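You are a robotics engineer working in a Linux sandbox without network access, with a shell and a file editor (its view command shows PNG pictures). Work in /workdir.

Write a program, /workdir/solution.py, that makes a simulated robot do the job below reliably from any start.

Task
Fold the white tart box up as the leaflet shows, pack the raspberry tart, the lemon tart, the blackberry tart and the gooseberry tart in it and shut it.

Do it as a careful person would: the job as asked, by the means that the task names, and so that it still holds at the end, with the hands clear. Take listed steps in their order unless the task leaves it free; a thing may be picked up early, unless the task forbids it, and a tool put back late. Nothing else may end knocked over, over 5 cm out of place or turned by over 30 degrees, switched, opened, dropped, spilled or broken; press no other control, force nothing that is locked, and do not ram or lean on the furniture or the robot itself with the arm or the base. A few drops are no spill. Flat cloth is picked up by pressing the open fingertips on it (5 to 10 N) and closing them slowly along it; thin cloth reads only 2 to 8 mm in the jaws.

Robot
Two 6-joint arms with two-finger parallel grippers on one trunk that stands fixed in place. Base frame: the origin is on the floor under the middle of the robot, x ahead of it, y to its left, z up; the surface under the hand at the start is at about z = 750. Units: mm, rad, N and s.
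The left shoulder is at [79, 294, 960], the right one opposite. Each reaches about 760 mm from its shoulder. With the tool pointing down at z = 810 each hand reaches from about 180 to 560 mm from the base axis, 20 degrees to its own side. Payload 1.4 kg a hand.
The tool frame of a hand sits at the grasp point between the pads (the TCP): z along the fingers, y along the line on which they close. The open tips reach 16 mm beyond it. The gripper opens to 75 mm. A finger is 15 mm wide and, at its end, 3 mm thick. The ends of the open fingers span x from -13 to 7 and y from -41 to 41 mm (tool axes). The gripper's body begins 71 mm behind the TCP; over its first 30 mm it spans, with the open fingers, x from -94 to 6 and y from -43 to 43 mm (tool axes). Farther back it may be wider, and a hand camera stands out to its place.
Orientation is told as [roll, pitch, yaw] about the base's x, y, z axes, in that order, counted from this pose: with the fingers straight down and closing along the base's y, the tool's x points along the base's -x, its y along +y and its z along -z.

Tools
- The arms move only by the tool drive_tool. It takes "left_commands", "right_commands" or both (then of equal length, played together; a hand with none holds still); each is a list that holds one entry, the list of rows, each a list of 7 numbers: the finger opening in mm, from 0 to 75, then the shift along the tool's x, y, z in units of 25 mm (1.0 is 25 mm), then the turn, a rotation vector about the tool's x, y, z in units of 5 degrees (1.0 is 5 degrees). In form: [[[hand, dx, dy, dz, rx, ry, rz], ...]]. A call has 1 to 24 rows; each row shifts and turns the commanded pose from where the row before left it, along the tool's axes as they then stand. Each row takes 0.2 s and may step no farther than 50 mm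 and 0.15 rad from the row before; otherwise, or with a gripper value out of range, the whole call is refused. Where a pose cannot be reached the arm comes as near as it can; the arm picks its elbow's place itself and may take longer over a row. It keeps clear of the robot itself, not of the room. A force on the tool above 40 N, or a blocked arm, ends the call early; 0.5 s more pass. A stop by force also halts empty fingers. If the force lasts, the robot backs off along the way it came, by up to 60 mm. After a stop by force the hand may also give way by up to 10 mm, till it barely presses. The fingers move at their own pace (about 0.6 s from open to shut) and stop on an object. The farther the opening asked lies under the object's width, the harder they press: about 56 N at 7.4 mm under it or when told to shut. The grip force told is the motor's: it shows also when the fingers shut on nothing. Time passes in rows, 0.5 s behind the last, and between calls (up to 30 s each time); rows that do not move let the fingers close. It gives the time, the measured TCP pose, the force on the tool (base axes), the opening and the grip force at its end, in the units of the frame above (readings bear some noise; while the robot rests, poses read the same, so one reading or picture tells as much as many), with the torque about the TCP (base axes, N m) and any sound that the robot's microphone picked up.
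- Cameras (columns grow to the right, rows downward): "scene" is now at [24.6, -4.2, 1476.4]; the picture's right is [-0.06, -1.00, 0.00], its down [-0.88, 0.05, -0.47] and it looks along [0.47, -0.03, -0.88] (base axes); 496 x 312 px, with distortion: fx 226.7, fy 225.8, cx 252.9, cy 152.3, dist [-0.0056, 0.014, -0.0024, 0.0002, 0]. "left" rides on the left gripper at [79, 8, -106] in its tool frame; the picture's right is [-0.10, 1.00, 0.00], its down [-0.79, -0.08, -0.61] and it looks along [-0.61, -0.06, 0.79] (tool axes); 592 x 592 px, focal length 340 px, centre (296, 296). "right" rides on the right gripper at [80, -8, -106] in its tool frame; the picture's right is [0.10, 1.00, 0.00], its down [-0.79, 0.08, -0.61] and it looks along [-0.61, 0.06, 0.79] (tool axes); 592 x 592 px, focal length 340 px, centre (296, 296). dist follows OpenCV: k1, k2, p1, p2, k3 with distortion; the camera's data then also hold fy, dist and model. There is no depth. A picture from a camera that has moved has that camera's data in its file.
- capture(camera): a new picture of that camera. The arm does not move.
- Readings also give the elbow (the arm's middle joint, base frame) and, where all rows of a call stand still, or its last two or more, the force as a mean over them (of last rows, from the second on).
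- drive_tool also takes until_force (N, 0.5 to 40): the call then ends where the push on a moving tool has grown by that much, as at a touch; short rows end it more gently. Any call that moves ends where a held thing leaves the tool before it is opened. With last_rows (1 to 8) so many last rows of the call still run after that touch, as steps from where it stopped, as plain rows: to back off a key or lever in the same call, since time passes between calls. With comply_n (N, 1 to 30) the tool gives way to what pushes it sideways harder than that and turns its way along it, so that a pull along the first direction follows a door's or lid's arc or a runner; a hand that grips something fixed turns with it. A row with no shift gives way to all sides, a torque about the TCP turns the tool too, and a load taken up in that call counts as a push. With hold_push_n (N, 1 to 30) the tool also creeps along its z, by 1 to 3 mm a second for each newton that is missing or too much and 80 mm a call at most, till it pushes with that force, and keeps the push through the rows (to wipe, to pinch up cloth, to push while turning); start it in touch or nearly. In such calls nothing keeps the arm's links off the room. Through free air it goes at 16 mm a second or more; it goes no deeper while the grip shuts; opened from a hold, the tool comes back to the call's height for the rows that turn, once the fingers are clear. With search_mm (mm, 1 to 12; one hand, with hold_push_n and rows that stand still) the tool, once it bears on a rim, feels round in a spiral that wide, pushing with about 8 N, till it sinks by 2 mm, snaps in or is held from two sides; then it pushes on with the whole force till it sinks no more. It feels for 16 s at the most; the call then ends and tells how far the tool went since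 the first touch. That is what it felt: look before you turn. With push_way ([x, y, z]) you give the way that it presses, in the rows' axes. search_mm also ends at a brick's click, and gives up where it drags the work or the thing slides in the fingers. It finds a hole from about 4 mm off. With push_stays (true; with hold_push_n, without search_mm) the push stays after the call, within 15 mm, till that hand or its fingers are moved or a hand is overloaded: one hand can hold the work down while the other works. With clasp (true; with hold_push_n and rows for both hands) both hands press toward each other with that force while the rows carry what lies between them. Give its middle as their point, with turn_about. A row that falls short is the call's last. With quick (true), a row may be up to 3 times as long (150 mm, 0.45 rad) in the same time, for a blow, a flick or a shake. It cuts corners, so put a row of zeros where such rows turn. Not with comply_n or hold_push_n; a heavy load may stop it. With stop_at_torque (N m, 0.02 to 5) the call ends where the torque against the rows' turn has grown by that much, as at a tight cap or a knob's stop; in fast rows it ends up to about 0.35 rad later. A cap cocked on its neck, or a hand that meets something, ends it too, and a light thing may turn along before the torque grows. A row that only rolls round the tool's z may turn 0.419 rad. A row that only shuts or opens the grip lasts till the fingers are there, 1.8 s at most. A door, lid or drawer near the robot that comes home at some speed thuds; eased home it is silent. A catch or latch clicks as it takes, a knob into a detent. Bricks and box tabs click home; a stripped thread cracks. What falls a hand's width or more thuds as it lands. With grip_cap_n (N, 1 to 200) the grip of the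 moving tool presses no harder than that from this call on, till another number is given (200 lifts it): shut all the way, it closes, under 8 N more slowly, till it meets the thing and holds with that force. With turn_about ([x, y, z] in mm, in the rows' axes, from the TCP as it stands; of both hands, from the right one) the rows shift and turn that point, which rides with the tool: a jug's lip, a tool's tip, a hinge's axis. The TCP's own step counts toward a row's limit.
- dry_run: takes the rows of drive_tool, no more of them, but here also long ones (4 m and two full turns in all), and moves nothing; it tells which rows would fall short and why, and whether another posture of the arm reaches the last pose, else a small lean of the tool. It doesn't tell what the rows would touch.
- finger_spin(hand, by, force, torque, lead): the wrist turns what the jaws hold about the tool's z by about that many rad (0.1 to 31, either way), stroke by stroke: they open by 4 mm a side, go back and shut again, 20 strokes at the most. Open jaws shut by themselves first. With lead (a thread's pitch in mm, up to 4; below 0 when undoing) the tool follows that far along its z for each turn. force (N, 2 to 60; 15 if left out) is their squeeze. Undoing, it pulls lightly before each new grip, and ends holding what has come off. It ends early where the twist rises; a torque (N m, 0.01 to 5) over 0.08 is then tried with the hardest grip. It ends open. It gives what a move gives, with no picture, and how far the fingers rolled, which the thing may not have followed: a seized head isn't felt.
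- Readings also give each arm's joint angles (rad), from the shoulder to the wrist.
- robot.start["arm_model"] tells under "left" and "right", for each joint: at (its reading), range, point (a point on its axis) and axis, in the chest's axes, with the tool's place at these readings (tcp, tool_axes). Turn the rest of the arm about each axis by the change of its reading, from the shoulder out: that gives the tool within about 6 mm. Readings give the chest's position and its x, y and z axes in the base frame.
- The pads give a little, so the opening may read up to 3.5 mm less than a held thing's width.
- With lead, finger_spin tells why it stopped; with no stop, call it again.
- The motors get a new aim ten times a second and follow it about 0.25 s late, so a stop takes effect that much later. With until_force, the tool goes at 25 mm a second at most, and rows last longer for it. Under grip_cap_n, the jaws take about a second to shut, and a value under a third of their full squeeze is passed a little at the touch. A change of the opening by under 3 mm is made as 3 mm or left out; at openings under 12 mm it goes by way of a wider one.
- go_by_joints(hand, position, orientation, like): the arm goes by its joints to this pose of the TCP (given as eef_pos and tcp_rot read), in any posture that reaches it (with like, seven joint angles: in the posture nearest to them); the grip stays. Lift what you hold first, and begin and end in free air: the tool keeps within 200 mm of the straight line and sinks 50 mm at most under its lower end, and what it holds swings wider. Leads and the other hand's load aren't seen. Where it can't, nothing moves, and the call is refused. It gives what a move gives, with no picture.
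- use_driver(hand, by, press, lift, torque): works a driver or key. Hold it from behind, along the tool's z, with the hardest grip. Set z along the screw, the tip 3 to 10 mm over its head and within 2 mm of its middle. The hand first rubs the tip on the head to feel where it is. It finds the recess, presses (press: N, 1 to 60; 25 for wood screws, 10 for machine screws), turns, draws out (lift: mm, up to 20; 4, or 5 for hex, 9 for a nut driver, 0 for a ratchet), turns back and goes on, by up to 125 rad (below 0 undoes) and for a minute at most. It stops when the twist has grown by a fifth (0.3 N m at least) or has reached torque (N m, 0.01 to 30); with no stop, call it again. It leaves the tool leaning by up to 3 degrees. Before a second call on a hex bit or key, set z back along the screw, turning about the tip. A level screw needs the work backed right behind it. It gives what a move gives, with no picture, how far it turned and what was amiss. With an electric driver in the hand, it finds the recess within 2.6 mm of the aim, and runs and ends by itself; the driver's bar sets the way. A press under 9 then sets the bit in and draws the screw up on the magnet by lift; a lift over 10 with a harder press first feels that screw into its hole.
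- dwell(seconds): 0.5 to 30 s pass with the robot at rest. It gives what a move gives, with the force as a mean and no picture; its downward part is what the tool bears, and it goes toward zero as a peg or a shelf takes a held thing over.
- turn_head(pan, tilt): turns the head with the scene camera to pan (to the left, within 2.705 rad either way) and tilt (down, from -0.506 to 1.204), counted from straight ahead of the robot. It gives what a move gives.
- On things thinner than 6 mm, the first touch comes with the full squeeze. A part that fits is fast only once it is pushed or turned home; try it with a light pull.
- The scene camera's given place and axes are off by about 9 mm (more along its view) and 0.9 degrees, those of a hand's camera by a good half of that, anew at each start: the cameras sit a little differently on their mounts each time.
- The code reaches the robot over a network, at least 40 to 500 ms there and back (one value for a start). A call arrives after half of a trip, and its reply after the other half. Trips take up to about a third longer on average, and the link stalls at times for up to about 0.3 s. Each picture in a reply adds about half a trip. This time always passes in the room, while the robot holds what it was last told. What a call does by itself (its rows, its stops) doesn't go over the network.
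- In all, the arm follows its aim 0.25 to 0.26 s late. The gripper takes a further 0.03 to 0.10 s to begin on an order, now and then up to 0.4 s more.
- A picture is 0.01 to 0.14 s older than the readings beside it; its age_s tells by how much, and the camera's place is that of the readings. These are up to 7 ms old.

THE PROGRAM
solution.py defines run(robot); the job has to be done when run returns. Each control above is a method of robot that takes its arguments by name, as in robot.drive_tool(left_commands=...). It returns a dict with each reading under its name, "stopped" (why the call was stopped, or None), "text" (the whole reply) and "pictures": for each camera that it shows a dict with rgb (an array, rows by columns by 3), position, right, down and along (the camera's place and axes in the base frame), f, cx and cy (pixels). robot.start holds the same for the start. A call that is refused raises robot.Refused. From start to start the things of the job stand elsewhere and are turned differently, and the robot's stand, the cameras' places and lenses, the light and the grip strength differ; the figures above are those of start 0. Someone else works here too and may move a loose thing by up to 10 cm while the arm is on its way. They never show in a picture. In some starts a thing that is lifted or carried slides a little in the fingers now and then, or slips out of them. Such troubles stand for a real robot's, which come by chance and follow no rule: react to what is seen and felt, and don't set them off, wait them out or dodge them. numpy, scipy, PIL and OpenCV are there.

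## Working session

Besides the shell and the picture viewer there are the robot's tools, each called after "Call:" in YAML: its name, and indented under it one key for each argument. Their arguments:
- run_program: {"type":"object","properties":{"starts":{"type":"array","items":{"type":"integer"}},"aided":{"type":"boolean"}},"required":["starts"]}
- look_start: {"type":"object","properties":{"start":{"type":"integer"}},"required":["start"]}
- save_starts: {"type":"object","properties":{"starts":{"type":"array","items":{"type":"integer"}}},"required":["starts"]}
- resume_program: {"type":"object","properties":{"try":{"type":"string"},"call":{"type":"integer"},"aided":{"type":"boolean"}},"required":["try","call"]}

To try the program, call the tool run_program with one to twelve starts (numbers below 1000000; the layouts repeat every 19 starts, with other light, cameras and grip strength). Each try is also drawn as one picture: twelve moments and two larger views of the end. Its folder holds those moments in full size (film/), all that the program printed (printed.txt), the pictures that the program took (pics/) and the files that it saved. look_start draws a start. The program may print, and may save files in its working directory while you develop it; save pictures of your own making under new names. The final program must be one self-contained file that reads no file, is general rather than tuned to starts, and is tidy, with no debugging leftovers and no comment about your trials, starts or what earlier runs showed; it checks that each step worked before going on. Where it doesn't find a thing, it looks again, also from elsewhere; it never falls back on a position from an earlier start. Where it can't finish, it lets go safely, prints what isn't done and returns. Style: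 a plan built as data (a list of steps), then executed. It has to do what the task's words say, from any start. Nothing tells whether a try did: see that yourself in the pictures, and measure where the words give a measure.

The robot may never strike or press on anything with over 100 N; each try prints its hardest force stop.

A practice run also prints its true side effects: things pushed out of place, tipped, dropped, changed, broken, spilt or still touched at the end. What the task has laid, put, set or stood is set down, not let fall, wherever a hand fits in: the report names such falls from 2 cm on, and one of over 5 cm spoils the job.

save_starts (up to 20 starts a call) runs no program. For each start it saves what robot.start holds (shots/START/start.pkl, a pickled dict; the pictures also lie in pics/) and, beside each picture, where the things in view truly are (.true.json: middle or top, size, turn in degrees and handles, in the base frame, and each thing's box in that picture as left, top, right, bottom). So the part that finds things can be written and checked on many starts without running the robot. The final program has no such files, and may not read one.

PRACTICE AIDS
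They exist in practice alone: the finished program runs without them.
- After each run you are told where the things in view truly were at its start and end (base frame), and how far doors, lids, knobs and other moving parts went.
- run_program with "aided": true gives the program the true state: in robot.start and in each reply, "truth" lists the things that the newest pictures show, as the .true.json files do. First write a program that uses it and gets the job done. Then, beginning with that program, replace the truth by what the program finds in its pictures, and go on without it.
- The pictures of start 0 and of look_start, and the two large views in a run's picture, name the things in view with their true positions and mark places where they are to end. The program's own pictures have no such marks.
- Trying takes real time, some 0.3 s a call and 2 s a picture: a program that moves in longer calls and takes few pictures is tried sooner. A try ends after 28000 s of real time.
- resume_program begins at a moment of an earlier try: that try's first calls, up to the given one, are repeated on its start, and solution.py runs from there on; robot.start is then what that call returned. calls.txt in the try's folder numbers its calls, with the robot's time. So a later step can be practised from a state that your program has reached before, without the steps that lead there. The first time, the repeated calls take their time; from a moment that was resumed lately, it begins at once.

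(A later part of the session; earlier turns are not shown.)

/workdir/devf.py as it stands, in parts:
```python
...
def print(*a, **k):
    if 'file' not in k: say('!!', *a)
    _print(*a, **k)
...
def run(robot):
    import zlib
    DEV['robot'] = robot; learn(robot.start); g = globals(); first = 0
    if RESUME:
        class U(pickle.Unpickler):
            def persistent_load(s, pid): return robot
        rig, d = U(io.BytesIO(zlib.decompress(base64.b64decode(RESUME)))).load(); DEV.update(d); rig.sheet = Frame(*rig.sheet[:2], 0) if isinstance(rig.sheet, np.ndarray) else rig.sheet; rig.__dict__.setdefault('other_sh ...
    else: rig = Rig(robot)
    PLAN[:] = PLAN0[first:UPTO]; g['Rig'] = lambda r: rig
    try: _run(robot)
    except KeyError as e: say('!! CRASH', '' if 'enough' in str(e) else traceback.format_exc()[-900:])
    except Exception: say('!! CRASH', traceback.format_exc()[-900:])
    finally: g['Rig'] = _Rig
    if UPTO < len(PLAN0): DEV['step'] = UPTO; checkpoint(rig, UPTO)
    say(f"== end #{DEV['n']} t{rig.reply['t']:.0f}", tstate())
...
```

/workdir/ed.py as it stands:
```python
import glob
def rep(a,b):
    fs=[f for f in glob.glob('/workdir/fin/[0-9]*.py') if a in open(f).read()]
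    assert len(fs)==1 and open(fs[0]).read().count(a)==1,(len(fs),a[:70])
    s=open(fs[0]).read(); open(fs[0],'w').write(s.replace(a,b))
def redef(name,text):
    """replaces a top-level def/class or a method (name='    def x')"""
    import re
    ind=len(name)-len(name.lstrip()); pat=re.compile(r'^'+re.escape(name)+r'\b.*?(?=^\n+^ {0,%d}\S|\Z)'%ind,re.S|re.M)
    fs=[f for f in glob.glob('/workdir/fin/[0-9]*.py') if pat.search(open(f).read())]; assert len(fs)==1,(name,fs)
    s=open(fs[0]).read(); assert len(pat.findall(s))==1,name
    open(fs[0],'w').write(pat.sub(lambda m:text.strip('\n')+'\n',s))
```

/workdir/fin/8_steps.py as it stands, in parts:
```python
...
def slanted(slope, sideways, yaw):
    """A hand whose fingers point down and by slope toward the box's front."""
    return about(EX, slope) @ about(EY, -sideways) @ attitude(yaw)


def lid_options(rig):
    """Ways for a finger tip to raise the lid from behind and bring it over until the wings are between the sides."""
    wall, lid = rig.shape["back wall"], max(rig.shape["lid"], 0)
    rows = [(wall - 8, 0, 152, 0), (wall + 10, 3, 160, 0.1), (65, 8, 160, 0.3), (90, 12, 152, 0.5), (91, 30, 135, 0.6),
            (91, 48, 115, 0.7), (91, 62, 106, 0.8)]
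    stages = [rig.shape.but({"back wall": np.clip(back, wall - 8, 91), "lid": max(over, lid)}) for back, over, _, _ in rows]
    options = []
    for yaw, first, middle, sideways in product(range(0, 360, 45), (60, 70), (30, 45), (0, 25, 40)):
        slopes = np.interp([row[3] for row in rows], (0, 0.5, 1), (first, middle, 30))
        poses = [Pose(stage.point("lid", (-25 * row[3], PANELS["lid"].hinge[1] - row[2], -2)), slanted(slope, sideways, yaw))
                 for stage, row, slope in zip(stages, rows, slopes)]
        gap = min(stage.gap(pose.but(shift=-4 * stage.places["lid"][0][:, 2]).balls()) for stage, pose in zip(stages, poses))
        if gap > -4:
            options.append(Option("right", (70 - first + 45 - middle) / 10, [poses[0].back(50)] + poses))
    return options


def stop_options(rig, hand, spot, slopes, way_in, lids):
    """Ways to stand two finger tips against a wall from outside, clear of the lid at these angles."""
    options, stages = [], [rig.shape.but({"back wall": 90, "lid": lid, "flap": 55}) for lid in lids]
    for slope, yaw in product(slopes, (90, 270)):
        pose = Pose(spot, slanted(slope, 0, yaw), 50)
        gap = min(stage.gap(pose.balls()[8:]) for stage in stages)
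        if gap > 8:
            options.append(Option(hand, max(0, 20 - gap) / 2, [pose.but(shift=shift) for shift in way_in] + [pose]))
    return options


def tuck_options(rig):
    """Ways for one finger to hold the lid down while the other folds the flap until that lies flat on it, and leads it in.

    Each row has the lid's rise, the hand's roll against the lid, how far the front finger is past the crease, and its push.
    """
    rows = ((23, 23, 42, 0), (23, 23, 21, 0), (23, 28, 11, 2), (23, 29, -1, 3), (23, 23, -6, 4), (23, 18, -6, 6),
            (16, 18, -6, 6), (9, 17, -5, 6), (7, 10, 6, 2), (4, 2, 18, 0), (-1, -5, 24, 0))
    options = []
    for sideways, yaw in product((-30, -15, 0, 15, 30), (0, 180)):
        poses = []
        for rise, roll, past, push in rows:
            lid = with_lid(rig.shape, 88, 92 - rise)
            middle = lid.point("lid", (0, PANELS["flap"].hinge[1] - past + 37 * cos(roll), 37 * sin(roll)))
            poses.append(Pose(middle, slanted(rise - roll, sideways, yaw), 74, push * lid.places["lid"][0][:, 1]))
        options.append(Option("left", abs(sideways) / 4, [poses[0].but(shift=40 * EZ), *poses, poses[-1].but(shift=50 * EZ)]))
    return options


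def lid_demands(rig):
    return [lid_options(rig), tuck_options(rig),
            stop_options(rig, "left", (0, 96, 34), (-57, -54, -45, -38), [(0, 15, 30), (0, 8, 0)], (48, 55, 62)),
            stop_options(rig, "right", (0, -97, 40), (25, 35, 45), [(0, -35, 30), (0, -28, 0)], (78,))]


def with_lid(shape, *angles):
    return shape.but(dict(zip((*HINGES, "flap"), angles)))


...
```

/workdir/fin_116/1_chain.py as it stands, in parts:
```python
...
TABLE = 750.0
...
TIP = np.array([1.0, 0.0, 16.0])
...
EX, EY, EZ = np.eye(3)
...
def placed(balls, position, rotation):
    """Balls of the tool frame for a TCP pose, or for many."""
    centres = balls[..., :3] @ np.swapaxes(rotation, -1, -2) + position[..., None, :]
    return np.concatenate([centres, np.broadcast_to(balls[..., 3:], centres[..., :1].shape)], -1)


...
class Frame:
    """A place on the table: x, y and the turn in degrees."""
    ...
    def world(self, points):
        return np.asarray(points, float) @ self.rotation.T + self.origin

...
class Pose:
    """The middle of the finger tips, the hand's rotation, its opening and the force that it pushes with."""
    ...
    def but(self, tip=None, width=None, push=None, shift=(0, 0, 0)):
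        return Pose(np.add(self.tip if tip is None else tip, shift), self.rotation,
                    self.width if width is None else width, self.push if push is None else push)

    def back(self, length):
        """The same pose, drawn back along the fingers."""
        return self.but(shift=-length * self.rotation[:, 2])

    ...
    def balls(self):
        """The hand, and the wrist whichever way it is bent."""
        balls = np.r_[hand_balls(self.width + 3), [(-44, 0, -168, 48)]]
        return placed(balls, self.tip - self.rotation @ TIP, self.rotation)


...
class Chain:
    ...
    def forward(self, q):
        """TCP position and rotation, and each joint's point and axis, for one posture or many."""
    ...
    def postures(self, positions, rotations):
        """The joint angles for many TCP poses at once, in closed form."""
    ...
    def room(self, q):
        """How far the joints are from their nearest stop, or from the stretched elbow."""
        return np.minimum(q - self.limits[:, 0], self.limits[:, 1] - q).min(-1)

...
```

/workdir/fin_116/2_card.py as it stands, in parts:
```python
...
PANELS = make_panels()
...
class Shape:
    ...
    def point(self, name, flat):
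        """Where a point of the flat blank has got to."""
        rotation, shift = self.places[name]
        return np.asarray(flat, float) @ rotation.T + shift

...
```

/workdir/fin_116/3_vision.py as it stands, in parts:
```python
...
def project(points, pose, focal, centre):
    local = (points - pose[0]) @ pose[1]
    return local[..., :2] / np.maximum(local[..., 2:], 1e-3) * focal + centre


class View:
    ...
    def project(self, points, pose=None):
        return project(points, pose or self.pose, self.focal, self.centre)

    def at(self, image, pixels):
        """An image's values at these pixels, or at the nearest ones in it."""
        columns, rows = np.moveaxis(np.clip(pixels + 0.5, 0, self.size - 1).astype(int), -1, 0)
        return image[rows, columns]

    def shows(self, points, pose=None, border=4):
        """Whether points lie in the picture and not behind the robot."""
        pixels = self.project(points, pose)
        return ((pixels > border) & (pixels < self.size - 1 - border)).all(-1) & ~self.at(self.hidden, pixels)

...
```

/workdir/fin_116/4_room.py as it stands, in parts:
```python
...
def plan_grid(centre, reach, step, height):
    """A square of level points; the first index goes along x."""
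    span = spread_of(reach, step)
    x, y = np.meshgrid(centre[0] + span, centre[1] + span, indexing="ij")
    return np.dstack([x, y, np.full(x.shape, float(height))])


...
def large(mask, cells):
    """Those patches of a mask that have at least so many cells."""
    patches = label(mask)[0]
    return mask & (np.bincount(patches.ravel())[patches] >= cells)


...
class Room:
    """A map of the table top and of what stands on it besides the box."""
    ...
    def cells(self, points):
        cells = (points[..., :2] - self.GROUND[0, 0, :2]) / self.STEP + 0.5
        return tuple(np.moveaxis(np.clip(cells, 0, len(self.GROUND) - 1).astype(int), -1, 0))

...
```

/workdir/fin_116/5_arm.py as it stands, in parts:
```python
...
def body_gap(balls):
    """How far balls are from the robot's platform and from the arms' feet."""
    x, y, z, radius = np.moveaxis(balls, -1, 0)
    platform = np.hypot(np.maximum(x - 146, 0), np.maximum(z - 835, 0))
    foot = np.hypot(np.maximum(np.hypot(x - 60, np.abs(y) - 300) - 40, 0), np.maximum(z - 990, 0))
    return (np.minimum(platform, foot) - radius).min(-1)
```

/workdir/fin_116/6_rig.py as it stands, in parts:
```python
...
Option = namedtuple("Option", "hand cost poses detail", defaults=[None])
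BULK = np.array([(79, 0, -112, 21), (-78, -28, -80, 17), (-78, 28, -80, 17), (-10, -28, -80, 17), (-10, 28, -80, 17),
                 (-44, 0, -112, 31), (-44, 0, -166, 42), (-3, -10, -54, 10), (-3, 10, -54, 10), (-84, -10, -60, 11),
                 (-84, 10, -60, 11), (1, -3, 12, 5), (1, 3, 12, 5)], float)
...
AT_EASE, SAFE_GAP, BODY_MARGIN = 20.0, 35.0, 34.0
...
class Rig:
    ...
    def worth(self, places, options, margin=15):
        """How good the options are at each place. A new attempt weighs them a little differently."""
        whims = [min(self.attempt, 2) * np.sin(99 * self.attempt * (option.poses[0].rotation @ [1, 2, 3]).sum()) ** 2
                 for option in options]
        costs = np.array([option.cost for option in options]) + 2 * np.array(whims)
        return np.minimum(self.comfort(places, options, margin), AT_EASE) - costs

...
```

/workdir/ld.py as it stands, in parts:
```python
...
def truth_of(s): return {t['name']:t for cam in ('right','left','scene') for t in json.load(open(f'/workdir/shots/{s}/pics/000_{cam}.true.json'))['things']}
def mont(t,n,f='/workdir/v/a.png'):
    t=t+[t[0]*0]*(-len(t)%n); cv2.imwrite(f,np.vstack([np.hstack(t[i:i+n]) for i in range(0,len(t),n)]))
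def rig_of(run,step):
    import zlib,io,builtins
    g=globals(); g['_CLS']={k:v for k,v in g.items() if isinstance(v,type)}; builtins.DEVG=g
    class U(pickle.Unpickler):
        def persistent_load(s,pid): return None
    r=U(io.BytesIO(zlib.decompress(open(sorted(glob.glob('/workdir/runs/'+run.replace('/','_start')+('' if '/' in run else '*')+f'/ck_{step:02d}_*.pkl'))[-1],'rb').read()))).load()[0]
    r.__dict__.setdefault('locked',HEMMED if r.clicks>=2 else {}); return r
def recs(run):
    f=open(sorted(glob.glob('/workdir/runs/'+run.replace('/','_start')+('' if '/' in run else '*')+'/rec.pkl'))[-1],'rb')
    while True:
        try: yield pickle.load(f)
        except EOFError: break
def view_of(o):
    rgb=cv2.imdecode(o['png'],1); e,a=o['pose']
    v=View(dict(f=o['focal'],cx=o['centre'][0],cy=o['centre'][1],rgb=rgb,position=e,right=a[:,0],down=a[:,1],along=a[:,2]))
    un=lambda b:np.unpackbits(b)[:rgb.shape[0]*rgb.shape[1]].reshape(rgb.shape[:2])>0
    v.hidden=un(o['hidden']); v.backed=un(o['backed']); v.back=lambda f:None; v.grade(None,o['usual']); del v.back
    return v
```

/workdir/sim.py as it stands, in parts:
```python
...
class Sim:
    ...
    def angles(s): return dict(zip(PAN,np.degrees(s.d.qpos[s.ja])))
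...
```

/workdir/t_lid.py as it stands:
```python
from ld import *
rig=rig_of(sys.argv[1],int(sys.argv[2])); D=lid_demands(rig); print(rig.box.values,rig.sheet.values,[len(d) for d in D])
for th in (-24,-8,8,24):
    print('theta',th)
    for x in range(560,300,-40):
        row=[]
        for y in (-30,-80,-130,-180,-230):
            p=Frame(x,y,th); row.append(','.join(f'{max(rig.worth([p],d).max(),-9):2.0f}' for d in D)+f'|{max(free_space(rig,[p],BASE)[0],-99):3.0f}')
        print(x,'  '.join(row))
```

```bash
cd /workdir && cat > e118.py <<'EOF'
from ed import *
redef('def lid_options', '''def lid_options(rig):
    """Ways for a finger tip to raise the lid from behind and bring it over until the wings are between the sides.

    Each row has the angles of the back wall and the lid, how far from its crease the lid is pushed, and the way gone.
    """
    wall, lid = rig.shape["back wall"], max(rig.shape["lid"], 0)
    rows = [(wall - 8, 0, 152, 0), (wall + 10, 3, 160, 0.1), (65, 8, 160, 0.3), (90, 12, 152, 0.5), (91, 30, 130, 0.6),
            (91, 48, 104, 0.7), (91, 62, 90, 0.8)]
    stages = [with_lid(rig.shape, np.clip(back, wall - 8, 91), max(over, lid)) for back, over, _, _ in rows]
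    options = []
    for yaw, first, middle, sideways in product(range(0, 360, 45), (50, 70), (30, 45, 60), (0, 25, 40, 55)):
        slopes = np.interp([row[3] for row in rows], (0, 0.5, 1), (first, middle, 38))
        poses = [Pose(stage.point("lid", (-20 * gone, PANELS["lid"].hinge[1] - far, -2)), slanted(slope, sideways, yaw))
                 for stage, (_, _, far, gone), slope in zip(stages, rows, slopes)]
        gap = min(stage.gap(pose.but(shift=-4 * stage.places["lid"][0][:, 2]).balls()) for stage, pose in zip(stages, poses))
        if gap > -4:
            options.append(Option("right", (70 - first + abs(45 - middle)) / 10 + max(0, sideways - 40) / 5,
                                  [poses[0].back(50)] + poses))
    return options
''')
redef('def stop_options', '''def stop_options(rig, hand, spot, slopes, way_in, lids):
    """Ways to stand the finger tips, better apart than together, against a wall and clear of the lid at these angles."""
    options, stages = [], [with_lid(rig.shape, 90, lid, 55) for lid in lids]
    for slope, sideways, yaw in product(slopes, (0, 20, 40), range(0, 360, 45)):
        apart = yaw % 180 == 90 and not sideways
        pose = Pose(spot, slanted(slope, sideways, yaw), 50 * apart)
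        gap = min(stage.gap(pose.balls()[8:]) for stage in stages)
        if gap > 8:
            options.append(Option(hand, max(0, 20 - gap) / 2 + 4 * (not apart) + sideways / 20,
                                  [pose.but(shift=shift) for shift in way_in] + [pose]))
    return options
''')
rep('for sideways, yaw in product((-30, -15, 0, 15, 30), (0, 180)):','for sideways, yaw in [*product((-15, 0, 15, 30), (0, 180)), (-30, 180), (40, 0), (50, 0)]:')
rep('Option("left", abs(sideways) / 4, [poses[0].but(shift=40 * EZ)','Option("left", abs(sideways) / 7, [poses[0].but(shift=40 * EZ)')
rep('(-57, -54, -45, -38), [(0, 15, 30)','(-57, -54, -45), [(0, 15, 30)')
EOF
python3 e118.py && time python3 t_lid.py 116/15 20
```

```text
[ 455.4 -184.6  -16.6] [356.  64.  60.] [54, 11, 36, 64]
theta -24
560 -2,14,14,20| 17  -8,14,14,20| 27  -9, 7,14,20| 22   5,-8,14,20| 24   5,-9,14,20| 37
520 -9,16,15,20| -8  -9,16,15,20| -8  -9,14,14,20| -8   6,12,14,20| -8  -9,-9,14,20|  7
480 -9,16,15,20| -8  -9,16,15,20| -8  -9,16,15,16| -8  -9,14,15,16| -8  -9,13,14,20| -8
440 -9, 7,-2,20| -8  -9,16, 2,16| -8  -9,16,15,14| -8  -9,14,15,-8| -3  -9,13,15,-9| -8
400 -9, 6,-9,20| -8  -9,12,-9,16| -8  -9,16, 3,11| -8  -9,16,15,-0| 10  -9,14,15,-9| -8
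360 -9, 9,-9,20| -8  -9, 8,-9,20| -8  -9,12,-9,15| -8  -9,16,11,-5|  2  -9,14,16,-9| -8
320 -9, 9,-9,20| -8  -9,12,-9,20| -8  -9,12,-9,20| -8  -9,16,11,-7| -8  -9,11,16,-9| -8
theta -8
560 19,16,15,20| 13  20,14,15,20| 22  11,11,15,20| 37  20,-9,15,20| 28  20,-9,15,20| -8
520  0,16,15,20| -8  -7,14,18,20| -8   9,14,17,20| 12  11,12,17,20| 39  16,-9,15,20|  3
480 -3,18, 5,20| -8   4,16,16,20| -8  -9,14,16,20| -8  -9,13,16,20| 21  -9,-9,17,20| 32
440 -5, 6,-9,20| -8  -0, 9,-9,20| -8  -9,16,-3,20| -8  -9,14,16,20| -8  -9,-5,16,20| -8
400 -9, 6,-9,20| -8  -9,11,-9,16| -8  -9,10,-9, 6| -8  -9,14, 9,-6| -8  -9,13,16,-9| -8
360 -9, 9,-9,20| -8  -9, 9,-9,15| -8  -9,12,-9,-1| -8  -9,16,-1,-9| 22  -9,13,16,-9| -8
320 -9, 9,-9,20| -8  -9,14,-9,16| -8  -9,12,-9,13| -8  -9, 5,16,-9| 17  -9,-7,16,-9| -8
theta 8
560 17,14,17,15|  2  17, 7,17,15| -8  -9,-9,17,15| -8  -9,-9,17,15| -8  -9,-9,17,15| -8
520 20,16,14,20| -8  16,14,16,20| -8  14,13,16,20| -3  -7,-9,16,20| -8  -9,-9,16,15| -8
480  9,12,-9,20| -8  18,11,-9,20| -8  13,13, 3,20| -8  -9,-9,16,20| 32  -9,-9,16,16| -8
440  5, 6,-9,20| -8  12, 9,-9,20| -8   8,11,-8,20| -8  -9, 5,16,20| 35  -9,-9,16,20|  3
400 -9, 9,-9,20| -8  -9, 7,-9,20| -8  -9, 9,-9,20| -8  -9,13,-0,20|  2  -9,-9,16,20| -8
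360 -4, 9,-9,20| -8  -9,12,-9,20| -8  -9,12,-9,20| -8  -9,16,13,-7| -8  -9,-9,16, 0| -8
320 -9, 9,-9,20| -8  -9,14,-9,16| -8  -9,15,-8, 2| -8  -9,12,16,-9|  2  -9,-9,16,-9| -8
theta 24
560 -9, 7,16,15| -8  -9,-9,16,15| -8  -9,-9,16,14| -8  -9,-9,16,14| -8  -9,-9,16,11| -8
520 -9,11,-6,15| -8  -9,11,-2,15| -8  -9,-9,16,15| -8  -9,-9,16,15| -8  -9,-9,16,15| -8
480  5, 9,-9,15| -8  12, 9,-9,15| -8  -9,-9, 3,15| -8  -9,-9,16,15| -8  -9,-9,16,15| -8
440 17, 9,-9,20| -8  14,12,-9,20| -8  -9,-9,-9,16| -8  -9,-9, 8,16|  2  -9,-9,16,15| -3
400 16, 9,-9,20| -8  -2, 9,-9,20| -8  -9, 7,-9,20| -8  -9,-9,15,20| 22  -9,-9,16,16| 17
360 17, 9,-9,20| -8  -9,14,-9,20| -8  -9,13,-9,20| -8  -9,-9,12,20|  3  -9,-9,13,20| -8
320 -9, 9,-9,20| -8  -9,14,-9,20| -8  -9,13,-5,20| -8  -9,-9,-9, 3| -8  -9,-9, 3,-5| -8
real	0m2.492s
user	0m2.452s
sys	0m0.097s
```

```bash
cd /workdir && cat > t_why.py <<'EOF'
from ld import *
def parts(rig,place,o):
    arm=rig.arms[o.hand]
    tips=np.array([p.tip for p in o.poses]); R=place.rotation@np.array([p.rotation for p in o.poses])
    pos=place.world(tips)-R@TIP; q=arm.chain.postures(pos,R)-arm.errors[:6]
    bulk=np.tile(BULK,(len(tips),1,1)); bulk[...,-6:,1]+=np.multiply.outer([p.width for p in o.poses],[-0.5,0.5]*3)
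    true,read=placed(bulk,pos,R),placed(bulk,*arm.chain.forward(q)[:2])
    return 2*np.degrees(arm.chain.room(q)),rig.room.gap(true)-15,body_gap(read)-BODY_MARGIN,q
def zx(p): return f"z{np.round(p.rotation[:,2]*100).astype(int)} x{np.round(p.rotation[:,0]*100).astype(int)}"
if __name__=='__main__':
    rig=rig_of(sys.argv[1],int(sys.argv[2])); D=lid_demands(rig)[int(sys.argv[3])]; print(rig.shape['back wall'],rig.shape['lid'],np.degrees(rig.arms['right'].chain.limits).T)
    for pl in sys.argv[4:]:
        p=Frame(*eval(pl)); w=rig.worth([p],D)[0]; print(pl)
        for i in np.argsort(-w)[:3]:
            a,b,c,q=parts(rig,p,D[i]); print(' ',round(w[i]),zx(D[i].poses[1]),'\n    J',a.round(),'R',b.round(),'B',c.round(),'q',np.degrees(q[a.argmin()]).round())
EOF
python3 t_why.py 116/15 20 0 440,-180,0 400,-180,-8 400,-130,-10; grep -n "def room" -A6 fin/1_chain.py
```

```text
34.25561930273906 -6.746265422693624 [[-148.   -88.    22.9  -88.     2.  -118. ]
 [ 173.   118.   175.    88.   178.   118. ]]
440,-180,0
  -31 z[ 64  72 -26] x[-77  60 -22] 
    J [ 4. 26. 32. 53. 90. 77. 66. 61.] R [ 82.  44.   4. -31. -15. -27. -14.  -6.] B [ 73. 101. 118. 145. 131. 119.  93.  81.] q [-51.  64.  68.  86.  18. -51.]
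  -32 z[ 42  69 -58] x[ 0 64 77] 
    J [17. 44. 50. 73. 58. 43. 38. 37.] R [ 75.  53.  25.   8. -10. -29. -25. -28.] B [149. 157. 186. 203. 196. 180. 166. 155.] q [-49.  59.  69.  80.  39.  38.]
  -32 z[ 64  72 -26] x[-77  60 -22] 
    J [  4.  26.  36.  69. 100.  84.  71.  64.] R [ 82.  44.   4. -31.  13.   6.  10.   4.] B [ 73. 101. 119. 148. 132. 123.  95.  82.] q [-51.  64.  68.  86.  18. -51.]
400,-180,-8
  -27 z[ 42  85 -31] x[-91  40 -14] 
    J [-25.   4.  22.  57.  88.  82.  71.  65.] R [ 50.  26.  15. -27. -13. -27. -17. -12.] B [ 19.  35.  76. 104.  94. 102.  84.  66.] q [-58.  63.  70. 101.  29. -66.]
  -29 z[  0  77 -64] x[ 0 64 77] 
    J [-25.   1.  -2.   8.  44.  69.  62.  59.] R [ 54.  26.  10. -27. -27. -27. -27. -25.] B [124. 126. 140. 167. 176. 161. 147. 140.] q [-51.  64.  58. 101.  56.  31.]
  -30 z[  0  77 -64] x[ 0 64 77] 
    J [-25.   1.   2.  16.  43.  57.  53.  54.] R [ 54.  26.  10. -27. -27. -16. -17. -17.] B [124. 126. 142. 178. 190. 174. 153. 142.] q [-51.  64.  58. 101.  56.  31.]
400,-130,-10
  -34 z[  0  77 -64] x[ 0 64 77] 
    J [ 4. 28. 20. 30. 58. 38. 31. 29.] R [  2.  -7. -20. -32. -31. -10.   3.   8.] B [109. 111. 127. 158. 170. 155. 141. 134.] q [-48.  51.  83.  86.  53.  36.]
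  -35 z[ 42  85 -31] x[-91  40 -14] 
    J [  8.  38.  45.  79. 103.  90.  77.  68.] R [  0.   0. -27. -33.  52.  56.  58.  58.] B [  8.  23.  72.  79. 113. 123.  88.  67.] q [-55.  51.  94.  84.  26. -61.]
  -36 z[  0  77 -64] x[ 0 64 77] 
    J [ 4. 28. 24. 34. 45. 30. 26. 25.] R [  2.  -7. -17. -32.  11.  16.  24.  19.] B [109. 111. 129. 170. 179. 168. 147. 136.] q [-48.  51.  83.  86.  53.  36.]
227:    def room(self, q):
228-        """How far the joints are from their nearest stop, or from the stretched elbow."""
229-        return np.minimum(q - self.limits[:, 0], self.limits[:, 1] - q).min(-1)
230-
231-    def effort(self, q, push):
232-        """The joints' torques with which the finger tips push with this force."""
233-        position, rotation, points, axes = self.forward(q)
```

```bash
cd /workdir && cat fin/4_room.py; cat t_room.py
```

```text
TART_RADIUS, RIM, SHEET = 26.5, 21.5, 85.0  # A tart's radius and top, and half of the baking sheet's side.


def plan_grid(centre, reach, step, height):
    """A square of level points; the first index goes along x."""
    span = spread_of(reach, step)
    x, y = np.meshgrid(centre[0] + span, centre[1] + span, indexing="ij")
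    return np.dstack([x, y, np.full(x.shape, float(height))])


def opened(mask, size):
    return binary_opening(mask, np.ones((size, size), bool))


def large(mask, cells):
    """Those patches of a mask that have at least so many cells."""
    patches = label(mask)[0]
    return mask & (np.bincount(patches.ravel())[patches] >= cells)


def best_run(votes, inside):
    """The ends of that stretch round an index whose votes sum highest."""
    total = np.r_[0, np.cumsum(votes)]
    return total[:inside].argmin(), inside + total[inside:].argmax()


def peak(scores):
    return np.unravel_index(scores.argmax(), scores.shape)


def lay_out(view, points):
    """A picture's logarithm at level points, and its edges as complex numbers that turn twice as fast as they do."""
    columns, rows = np.moveaxis(view.project(points).astype(np.float32), -1, 0)
    image = cv2.GaussianBlur(np.log(cv2.remap(view.rgb, columns, rows, cv2.INTER_LINEAR) + np.float32(25)), (0, 0), 0.7)
    slopes = np.gradient(image, axis=0) + 1j * np.gradient(image, axis=1)
    return image, (slopes ** 2).sum(2) / ((np.abs(slopes) ** 2).sum(2) + 0.004) * view.shows(points)


def match(edges, pattern):
    """How well the edges round each point follow a pattern, up to 1."""
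    pattern = pattern / abs(pattern).sum()
    return cv2.filter2D(edges.real, -1, pattern.real) + cv2.filter2D(edges.imag, -1, pattern.imag)


class Room:
    """A map of the table top and of what stands on it besides the box."""

    STEP = 5.0
    GROUND = plan_grid((400, -100), 750, STEP, TABLE)

    def __init__(self, view, box, shape):
        pixels, seen = view.project(self.GROUND), view.shows(self.GROUND, border=8)
        card = self.card = view.at(binary_dilation(view.silhouette(box, shape), np.ones((7, 7), bool)), pixels)
        green, blue = np.moveaxis(view.at(view.tint, pixels) - view.wood, -1, 0)
        contrast = view.white - view.wood
        plain = (np.abs(green - blue * contrast[0] / contrast[1]) < 0.1) & (blue > -0.45) & ~view.at(view.dark, pixels)
        wood = opened(seen & plain & (cv2.medianBlur(blue, 5) < 0.42 * contrast[1]), 4)
        votes = np.select([~seen | card, wood, plain], [0.05, 1.0, -0.25], -1.0)
        row, column = self.cells(box.origin)
        right, left = best_run(votes[row - 20:row + 60].sum(0), column)
        front = best_run(votes[:, right:left].sum(1), row)[0]
        table = np.zeros(wood.shape, bool)
        table[front:, right:left] = True
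        self.depth = (distance_transform_edt(table) - distance_transform_edt(~table)) * self.STEP
        self.things = opened(seen & ~wood & ~card & (self.depth > 15), 6)
        self.bare, self.obstacles = table & ~self.things & (self.GROUND[..., 0] < 800), []

    def find_sheet(self, view, last):
        """The place of the square baking sheet near its last one, by the edges of its rim."""
        points, offsets = plan_grid(last.origin, 250, 2.0, TABLE + 8), plan_grid((0, 0), 124, 2.0, 0) @ [1, 1j, 0]
        edges, best, top = lay_out(view, points)[1] * (~self.card & (self.depth > 8))[self.cells(points)], last, 0.33
        for yaw in range(0, 90, 2):
            turned = offsets * np.exp(-1j * np.radians(yaw))
            x, y = abs(turned.real), abs(turned.imag)
            rim = np.clip(1 - abs(np.maximum(x, y) - SHEET + 2) / 4, 0, 1) * np.sign(x - y)
            scores = match(edges, rim * np.exp(2j * np.radians(yaw))) * (np.linalg.norm(points - last.origin, axis=-1) < 130)
            if scores.max() > top:
                best, top = Frame(*points[peak(scores)][:2], yaw), scores.max()
        return best

    def sort_things(self, sheet, tarts):
        """Takes the baking sheet, the tarts and what lies about them as low, and all else as tall."""
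        low = np.abs(sheet.local(self.GROUND)[..., :2]).max(-1) < SHEET + 3
        for tart in tarts:
            low |= np.linalg.norm(self.GROUND[..., :2] - tart[:2], axis=-1) < TART_RADIUS + 3
        low |= self.things & (distance_transform_edt(~low) * self.STEP < 60)
        self.bare &= ~low
        self.obstacles = [(distance_transform_edt(~part) * self.STEP, TABLE + height)
                          for part, height in ((low, 25), (large(self.things & ~low, 120), 280)) if part.any()]

    def cells(self, points):
        cells = (points[..., :2] - self.GROUND[0, 0, :2]) / self.STEP + 0.5
        return tuple(np.moveaxis(np.clip(cells, 0, len(self.GROUND) - 1).astype(int), -1, 0))

    def is_wood(self, points):
        return self.bare[self.cells(points)]

    def gap(self, balls):
        """How far balls are from the things on the table."""
        gaps, cells = np.full(balls.shape[:-1], 200.0), self.cells(balls)
        for chart, top in self.obstacles:
            gaps = np.minimum(gaps, np.hypot(chart[cells], np.maximum(balls[..., 2] - top, 0)) - balls[..., 3])
        return gaps.min(-1)


# Each filling's green and blue against red, counted from the white card's, and its darkness; how far they may vary.
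FILLINGS = {"raspberry": ((-0.9, -1.0, 0), (0.17, 0.15, 0.15)), "lemon": ((-0.16, -0.8, -0.05), (0.055, 0.3, 0.15)),
            "blackberry": ((-0.47, -0.28, 0.45), (0.14, 0.14, 0.2)), "gooseberry": ((0.06, -0.85, 0.05), (0.055, 0.25, 0.2))}
Disc = namedtuple("Disc", "roundness middle tint")


def find_discs(view, centre, reach, height, least):
    """Things of a tart's size at this height that are at least so round, by the edges of their filling and rim."""
    points, offsets = plan_grid(centre, reach + 40, 1.0, height), plan_grid((0, 0), 28, 1.0, 0) @ [1, 1j, 0]
    (image, edges), seen = lay_out(view, points), view.shows(points)
    rings = np.interp(abs(offsets), (18.5, 20.7, 22.5, 24, 26, 28), (0, 1, 0, 0, 0.7, 0))
    roundness = match(edges, rings * np.exp(2j * np.angle(offsets)))
    roundness *= seen & (np.linalg.norm(points[..., :2] - centre[:2], axis=-1) < reach)
    light, discs = image.max(2), []
    while len(discs) < 20 and roundness.max() > least:
        middle = points[peak(roundness)]
        radius = np.linalg.norm(points - middle, axis=-1)
        filling, ground = seen & (radius < 16), (29 < radius) & (radius < 38)
        tint = np.maximum(view.at(view.tint, view.project(points[filling])) - view.white, -1.1).mean(0)
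        darkness = np.clip(1.2 * (np.median(light[ground]) - light[filling].mean()), -0.1, 0.6)
        discs.append(Disc(roundness.max(), middle, np.r_[tint, darkness]))
        roundness[radius < 45] = 0
    return discs


def likeness(disc, name):
    """How much a spot looks like this tart, whose colour may be faded by glare; above zero it may be it."""
    tint, spread = np.array(FILLINGS[name])
    shares = np.linspace(0.3, 1, 8)
    misses = np.linalg.norm((disc.tint - tint * np.c_[shares, shares, np.sqrt(shares)]) / spread, axis=1) + 1.5 * (1 - shares)
    return min(disc.roundness, 0.42) - 0.1 - 0.06 * misses.min()


def name_tarts(discs, last):
    """Shares the tarts' names out among the spots by their colour and by where they were last; gives their middles."""
    worths = np.zeros((len(FILLINGS), len(discs) + len(FILLINGS)))
    for (i, name), (k, disc) in product(enumerate(FILLINGS), enumerate(discs)):
        worths[i, k] = likeness(disc, name) - np.interp(np.linalg.norm((disc.middle - last[name])[:2]), (65, 130, 220), (0, 0.13, 0.35))
    return {name: discs[k].middle for name, k in zip(FILLINGS, linear_sum_assignment(-worths)[1]) if k < len(discs)}
from ld import *
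ims=[]
for a in sys.argv[1:]:
    run,n=a.split(':')
    o=[o for o in recs(run) if o['control']=='view' and o['camera']=='scene' and o['n']>=int(n)][0]
    v=view_of(o); f=locate(v,Frame(*o['box']),Shape(o['angles']),*[r['args'] for r in recs(run) if r['control']=='locate' and r['n']==o['n']][0]); room=Room(v,f.box,f.shape)
    sh=o['T'].get('small') or truth_of(int(run.split('/')[1])%19)['small baking sheet']; c=np.array(sh['centre'],float); t0=time.time(); sf=room.find_sheet(v,Frame(c[0]+50,c[1]-40,0)); room.sort_things(sf,[]); s=sf.origin; print(round((sf.values[2]-sh['yaw']+45)%90-45),round(time.time()-t0,1),end=' ')
    pts=plan_grid((430,-50),480,2,TABLE); cols,rows=np.moveaxis(v.project(pts).astype(np.float32),-1,0)
    im=cv2.remap(v.rgb,cols,rows,cv2.INTER_LINEAR)[...,::-1].copy(); cells=room.cells(pts)
    for (ch,top),col in zip(room.obstacles,((255,0,0),(0,0,255))):
        m=(ch[cells]==0).astype(np.uint8); cv2.drawContours(im,cv2.findContours(m,cv2.RETR_LIST,cv2.CHAIN_APPROX_NONE)[0],-1,col,1)
    ims.append(im[::-1,::-1].copy()); print(a,o['n'],(s-c)[:2].round())
mont(ims,3)
```

```bash
cd /workdir && cat > t_map.py <<'EOF'
from ld import *
ims=[]
for a in sys.argv[1:]:
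    run,step=a.split(':'); rig=rig_of(run,int(step)); room=rig.room
    last=max(o['n'] for o in recs(run) if o['control']=='view' and o['camera']=='scene' and o['step']<int(step))
    o=[o for o in recs(run) if o['control']=='view' and o['n']==last][0]; v=view_of(o)
    pts=plan_grid((430,-50),480,2,TABLE); cols,rows=np.moveaxis(v.project(pts).astype(np.float32),-1,0)
    im=cv2.remap(v.rgb,cols,rows,cv2.INTER_LINEAR)[...,::-1].copy(); cells=room.cells(pts)
    for (ch,top),col in zip(room.obstacles,((255,0,0),(0,0,255))):
        m=(ch[cells]==0).astype(np.uint8); cv2.drawContours(im,cv2.findContours(m,cv2.RETR_LIST,cv2.CHAIN_APPROX_NONE)[0],-1,col,1)
    ims.append(im[::-1,::-1].copy()); print(a,last)
mont(ims,3)
EOF
python3 t_map.py 116/15:20 116/31:20 116/21:20 116/30:20 116/20:20 116/32:20
```

```text
116/15:20 540
116/31:20 460
116/21:20 555
116/30:20 490
116/20:20 613
116/32:20 507
```

View /workdir/v/a.png

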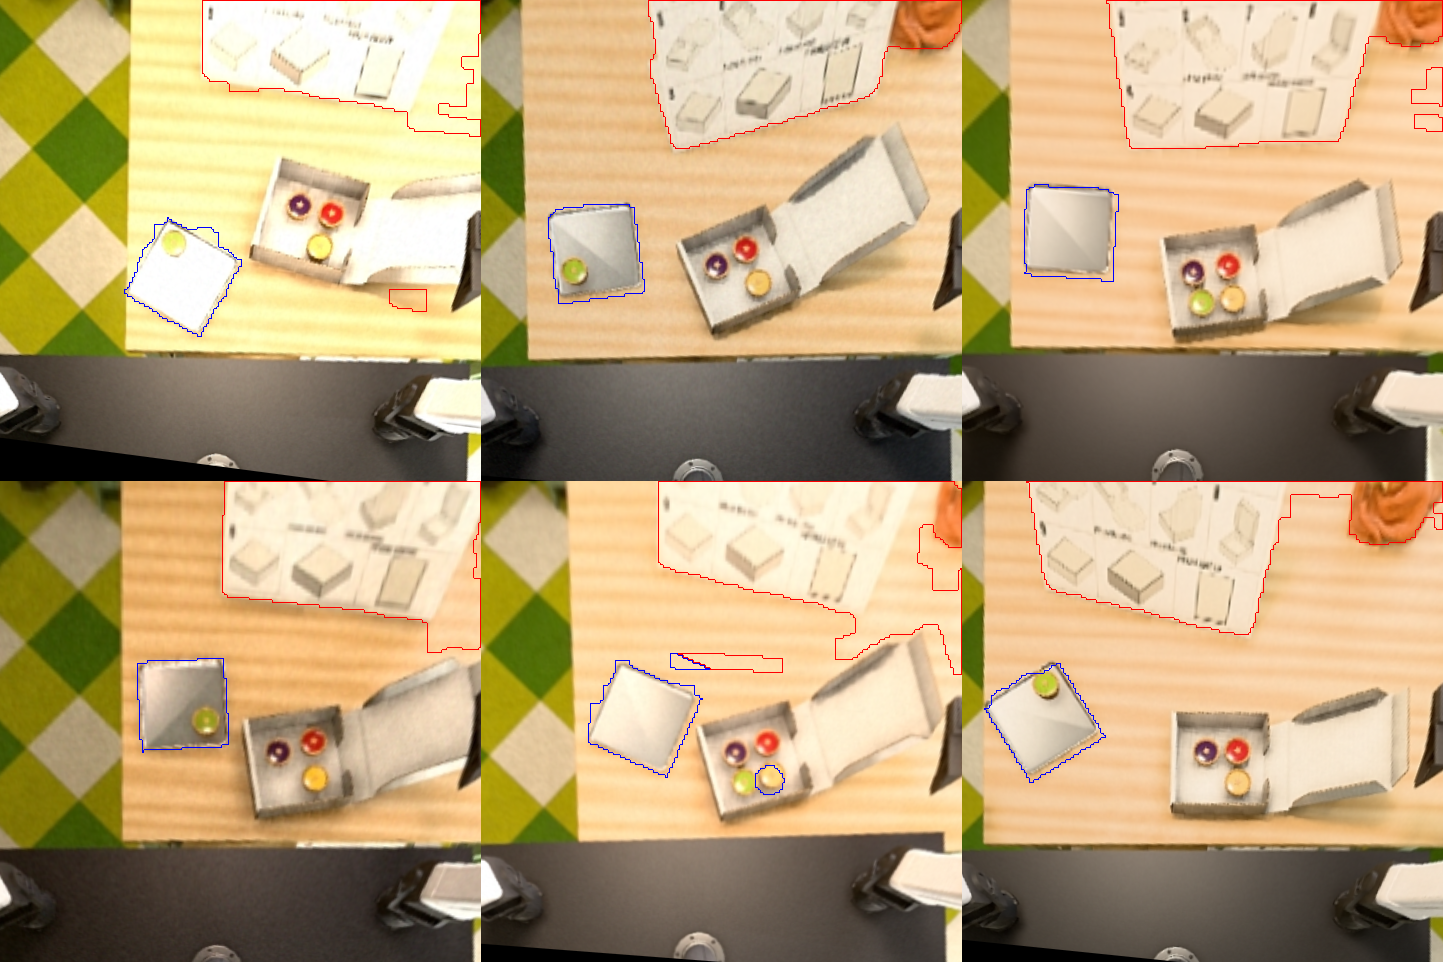

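```bash
cd /workdir && python3 - <<'EOF'
from ld import *
import collections
c=collections.Counter()
for s in range(19):
    for n,t in truth_of(s).items():
        if not n.startswith('white tart box'): c[n]+=1
print(c)
print([ (n,t.get('centre'),t.get('size')) for n,t in truth_of(11).items() if not n.startswith('white')])
EOF
ls shots | wc -l; grep -n "def find_things" -A32 fin/8_steps.py
```

```text
Counter({'raspberry tart': 19, 'lemon tart': 19, 'blackberry tart': 19, 'gooseberry tart': 19, 'small baking sheet': 14, 'tart box leaflet': 1})
[('raspberry tart', [509.0, 110.0, 763.0], [53.0, 53.0, 19.0]), ('lemon tart', [423.0, 105.0, 763.0], [53.0, 53.0, 19.0]), ('blackberry tart', [513.0, 24.0, 763.0], [53.0, 53.0, 19.0]), ('gooseberry tart', [427.0, 19.0, 763.0], [53.0, 53.0, 19.0])]
19
23:def find_things(rig):
24-    """Finds the flat blank, the table and the tarts."""
25-    rig.park(*HANDS)
26-    for pan, swing in ((-0.1, 60), (-0.35, 180), (0.15, 180)):
27-        rig.call("turn_head", pan=pan, tilt=1.1)
28-        rig.room = rig.eye = rig.sheet = None
29-        with suppress(Trouble):
30-            find_tarts(rig, rig.survey(reach=260, swing=swing))
31-            if len(rig.tarts) == len(FILLINGS):
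32-                return
33-    raise Trouble("the blank and the four tarts are not all to be seen")
34-
35-
36-def viewpoints(rig, hand):
37-    """Six poses, all turned differently, from which a hand's camera sees the flat blank."""
38-    chance, foot = np.random.default_rng(1), rig.box.local(rig.arms[hand].chain.points[0])
39-    for spin in np.linspace(-80, 80, 6):
40-        options = []
41-        for x, y, lean, pitch, roll, slant, far in chance.uniform((-70, -170, 0, -10, -20, 17, 190),
42-                                                                 (70, 150, 25, 15, 20, 40, 320), (60, 7)):
43-            facing = np.degrees(np.arctan2(y - foot[1], x - foot[0]))
44-            rotation = attitude(facing, lean) @ DOWN @ about(EZ, spin) @ about(EX, roll) @ attitude(0, pitch)
45-            tip = np.array([x, y, 0]) - rotation @ (far * np.array([-sin(slant), 0, cos(slant)]) + CAMERA)
46-            if tip[2] > 55:
47-                options.append(Option(hand, far / 100, [Pose(tip, rotation, 75)]))
48-        best = options[(np.minimum(rig.comfort([rig.box], options, 35)[0], 30) - [one.cost for one in options]).argmax()]
49-        yield best.poses[0]
50-
51-
52-def calibrate(rig):
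53-    """Learns where the hands and cameras truly are, from pictures of the flat blank."""
54-    rig.eye = None
55-    rig.survey()
```

```bash
cd /workdir && cat > t_blue.py <<'EOF'
from ld import *
ims=[]
for a in sys.argv[1:]:
    run,n=a.split(':')
    o=[o for o in recs(run) if o['control']=='view' and o['camera']=='scene' and o['n']>=int(n)][0]; v=view_of(o)
    G=Room.GROUND; px=v.project(G); green,blue=np.moveaxis(v.at(v.tint,px)-v.wood,-1,0); c=v.white-v.wood
    plain=(np.abs(green-blue*c[0]/c[1])<0.1)&(blue>-0.45)&~v.at(v.dark,px)
    b=cv2.medianBlur(blue,5)/c[1]
    im=np.zeros(b.shape+(3,),np.uint8); im[:]=(60,60,60)
    for th,col in ((0.42,(255,0,0)),(0.55,(0,200,0)),(0.7,(0,220,220)),(0.85,(255,255,255))): im[b>th]=col
    im[~plain]=(0,0,200); im[~v.shows(G,border=8)]=0
    ims.append(cv2.resize(im[100:260,30:260][::-1,::-1],None,fx=2,fy=2,interpolation=0)); print(a,c.round(2)*100)
mont(ims,3)
EOF
python3 t_blue.py 116/15:540 116/31:460 116/21:555 116/30:490 116/20:613 116/32:507 116/15:100 115/8:100 115/6:100 2>&1 | tail -9; ls runs | tail -22
```

```text
116/15:100 [-5. 13.]
Traceback (most recent call last):
  File "/workdir/t_blue.py", line 5, in <module>
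    o=[o for o in recs(run) if o['control']=='view' and o['camera']=='scene' and o['n']>=int(n)][0]; v=view_of(o)
                  ~~~~^^^^^
  File "/workdir/ld.py", line 16, in recs
    f=open(sorted(glob.glob('/workdir/runs/'+run.replace('/','_start')+('' if '/' in run else '*')+'/rec.pkl'))[-1],'rb')
           ~~~~~~~~~~~~~~~~~~~~~~~~~~~~~~~~~~~~~~~~~~~~~~~~~~~~~~~~~~~~~~~~~~~~~~~~~~~~~~~~~~~~~~~~~~~~~~~~~~~~^^^^
IndexError: list index out of range
113_start17
113_start18
113_start4
113_start6
113_start7
113_start8
114_start18
114_start4
114_start6
114_start8
115_start10
115_start15
115_start16
115_start17
115_start3
115_start7
116_start15
116_start20
116_start21
116_start30
116_start31
116_start32
```

```bash
cd /workdir && python3 t_blue.py 116/15:540 116/31:460 116/21:555 116/30:490 116/20:613 116/32:507 116/15:100 114/8:100 114/6:100 2>&1 | tail -9
```

```text
116/15:540 [ 3. 26.]
116/31:460 [12. 30.]
116/21:555 [ 8. 20.]
116/30:490 [14. 42.]
116/20:613 [ 5. 18.]
116/32:507 [10. 22.]
116/15:100 [-5. 13.]
114/8:100 [14. 31.]
114/6:100 [14. 34.]
```

View /workdir/v/a.png

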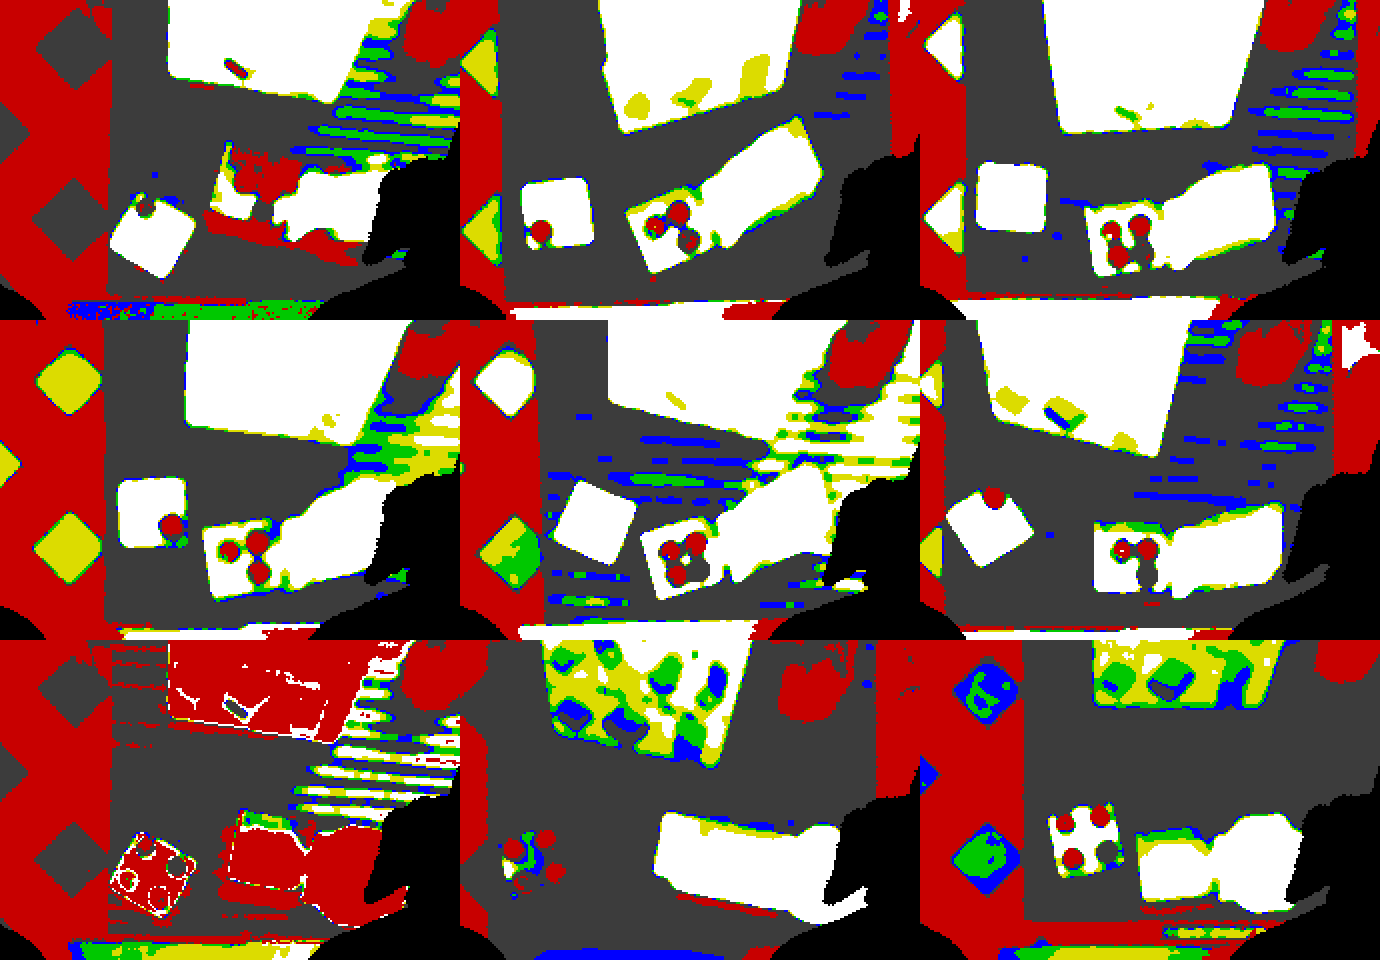

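```bash
cd /workdir && python3 - <<'EOF'
from ed import *
rep("large(self.things & ~low, 120), 280)","large(self.things & ~low, 600), 280)")
EOF
sed -i "s/HEMMED if r.clicks>=2 else {}); return r/HEMMED if r.clicks>=2 else {}); r.sheet is None or r.sort_things(); return r/" ld.py
sed -i "s/first = d\['step'\] if FIRST is None else FIRST/first = d['step'] if FIRST is None else FIRST; rig.sheet is None or rig.sort_things()/" devf.py
python3 t_lid.py 116/15 20 | sed -n 9,24p;  python3 t_why.py 116/15 20 0 440,-180,0 400,-180,-8 440,-180,-16
```

```text
320 -9, 9,-9,20| -8  -9,12,-9,20| -8  -9,12,-9,20| -3  -9,16,11,20|  0  -9,11,16,20|  0
theta -8
560 20,16,15,20| 13  20,14,15,20| 22  20,11,15,20| 37  20,-9,15,20| 28  20,-9,15,20| -8
520 20,16,15,20| -8  20,14,18,20| -8  20,14,17,20| 12  20,12,17,20| 39  20,-9,15,20|  3
480 20,18, 5,20| -8  20,16,16,20| -8  20,14,16,20| -8  20,13,16,20| 21  20,-9,17,20| 35
440 20, 6,-9,20| -8  20, 9,-9,20| -8  20,16,-3,20| -8  20,14,16,20| 21  16,-5,16,20| 68
400 20, 6,-9,20| -8  20,11,-9,20| -8   7,10,-9,20| -8  12,14, 9,20| 27  13,13,16,20| 74
360 16, 9,-9,20| -8  17, 9,-9,20| -8   4,12,-9,20| -8  14,16,-1,20| 32   9,13,16,20| 75
320  5, 9,-9,20| -8  -0,14,-9,20| -8   3,12,-9,20| -8  -9, 5,16,20| 35  -9,-7,16,20| 35
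theta 8
560 17,14,17,15|  2  17, 7,17,15| -8  -9,-9,17,15| -8  -9,-9,17,15| -8  -9,-9,17,15| -8
520 20,16,14,20| -8  17,14,16,20| -8  14,13,16,20| -3  -0,-9,16,20| -8  11,-9,16,15| -8
480 20,12,-9,20| -8  20,11,-9,20| -8  17,13, 3,20| -8  14,-9,16,20| 32  14,-9,16,16| -8
440 20, 6,-9,20| -8  20, 9,-9,20| -8  15,11,-8,20| -8  14, 5,16,20| 35  14,-9,16,20|  3
400 20, 9,-9,20| -8  20, 7,-9,20| -8  16, 9,-9,20| -8  14,13,-0,20| 30  -0,-9,16,20| 39
360 20, 9,-9,20| -8  20,12,-9,20| -8  18,12,-9,20| -8  -1,16,13,20| 24  -9,-9,16,20| 73
34.25561930273906 -6.746265422693624 [[-148.   -88.    22.9  -88.     2.  -118. ]
 [ 173.   118.   175.    88.   178.   118. ]]
440,-180,0
  15 z[ 42  69 -58] x[ 0 64 77] 
    J [17. 44. 45. 66. 57. 40. 35. 35.] R [118. 103. 104. 134. 185. 185. 158. 144.] B [149. 157. 182. 196. 192. 175. 162. 148.] q [-49.  59.  69.  80.  39.  38.]
  14 z[ 82  54 -20] x[-41  79  47] 
    J [17. 21. 31. 57. 48. 37. 31. 29.] R [157. 119. 122. 157. 185. 185. 156. 143.] B [ 54.  92. 111. 143. 133. 122. 107.  91.] q [-55.  50. 106.  25.  10.  27.]
  13 z[ 64  72 -26] x[ 0 34 94] 
    J [16. 27. 36. 64. 38. 23. 17. 15.] R [143. 128. 130. 158. 185. 185. 157. 144.] B [ 76. 106. 123. 170. 150. 137. 128. 110.] q [ -1.  16. 154. -33.  62. 111.]
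400,-180,-8
  12 z[ 42  69 -58] x[ 0 64 77] 
    J [38. 66. 66. 83. 42. 24. 17. 16.] R [185. 185. 185. 185. 185. 185. 155. 137.] B [ 63.  66. 103. 139. 133. 120. 112. 103.] q [ -1.   6. 153. -10.  61. 110.]
  11 z[ 42  69 -58] x[ 0 64 77] 
    J [38. 66. 62. 70. 40. 20. 14. 13.] R [185. 185. 185. 185. 185. 185. 155. 137.] B [ 63.  66. 101. 129. 126. 115. 107.  97.] q [ -4.  10. 155. -16.  54. 111.]
  4 z[ 64  72 -26] x[-54  67  51] 
    J [23. 28. 32. 51. 53. 39. 29. 25.] R [185. 184. 184. 185. 185. 185. 154. 136.] B [  4.  34.  73.  97. 111. 100.  98.  82.] q [-64.  57.  94.  76.  21. -17.]
440,-180,-16
  11 z[ 42  85 -31] x[-64  52  56] 
    J [11. 38. 41. 59. 85. 74. 66. 62.] R [185. 173. 165. 172. 185. 185. 153. 139.] B [ 31.  56.  98. 133. 164. 162. 158. 141.] q [-61.  59.  87.  83.  26. -15.]
  9 z[ 42  85 -31] x[-64  52  56] 
    J [ 11.  38.  46.  76. 100.  87.  74.  67.] R [185. 173. 165. 175. 185. 185. 153. 139.] B [ 31.  56. 105. 136. 179. 172. 163. 144.] q [-61.  59.  87.  83.  26. -15.]
  9 z[ 42  85 -31] x[-64  52  56] 
    J [11. 38. 37. 42. 67. 62. 59. 58.] R [185. 173. 165. 170. 185. 185. 155. 138.] B [ 31.  56.  92. 131. 150. 158. 145. 137.] q [-61.  59.  87.  83.  26. -15.]
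```

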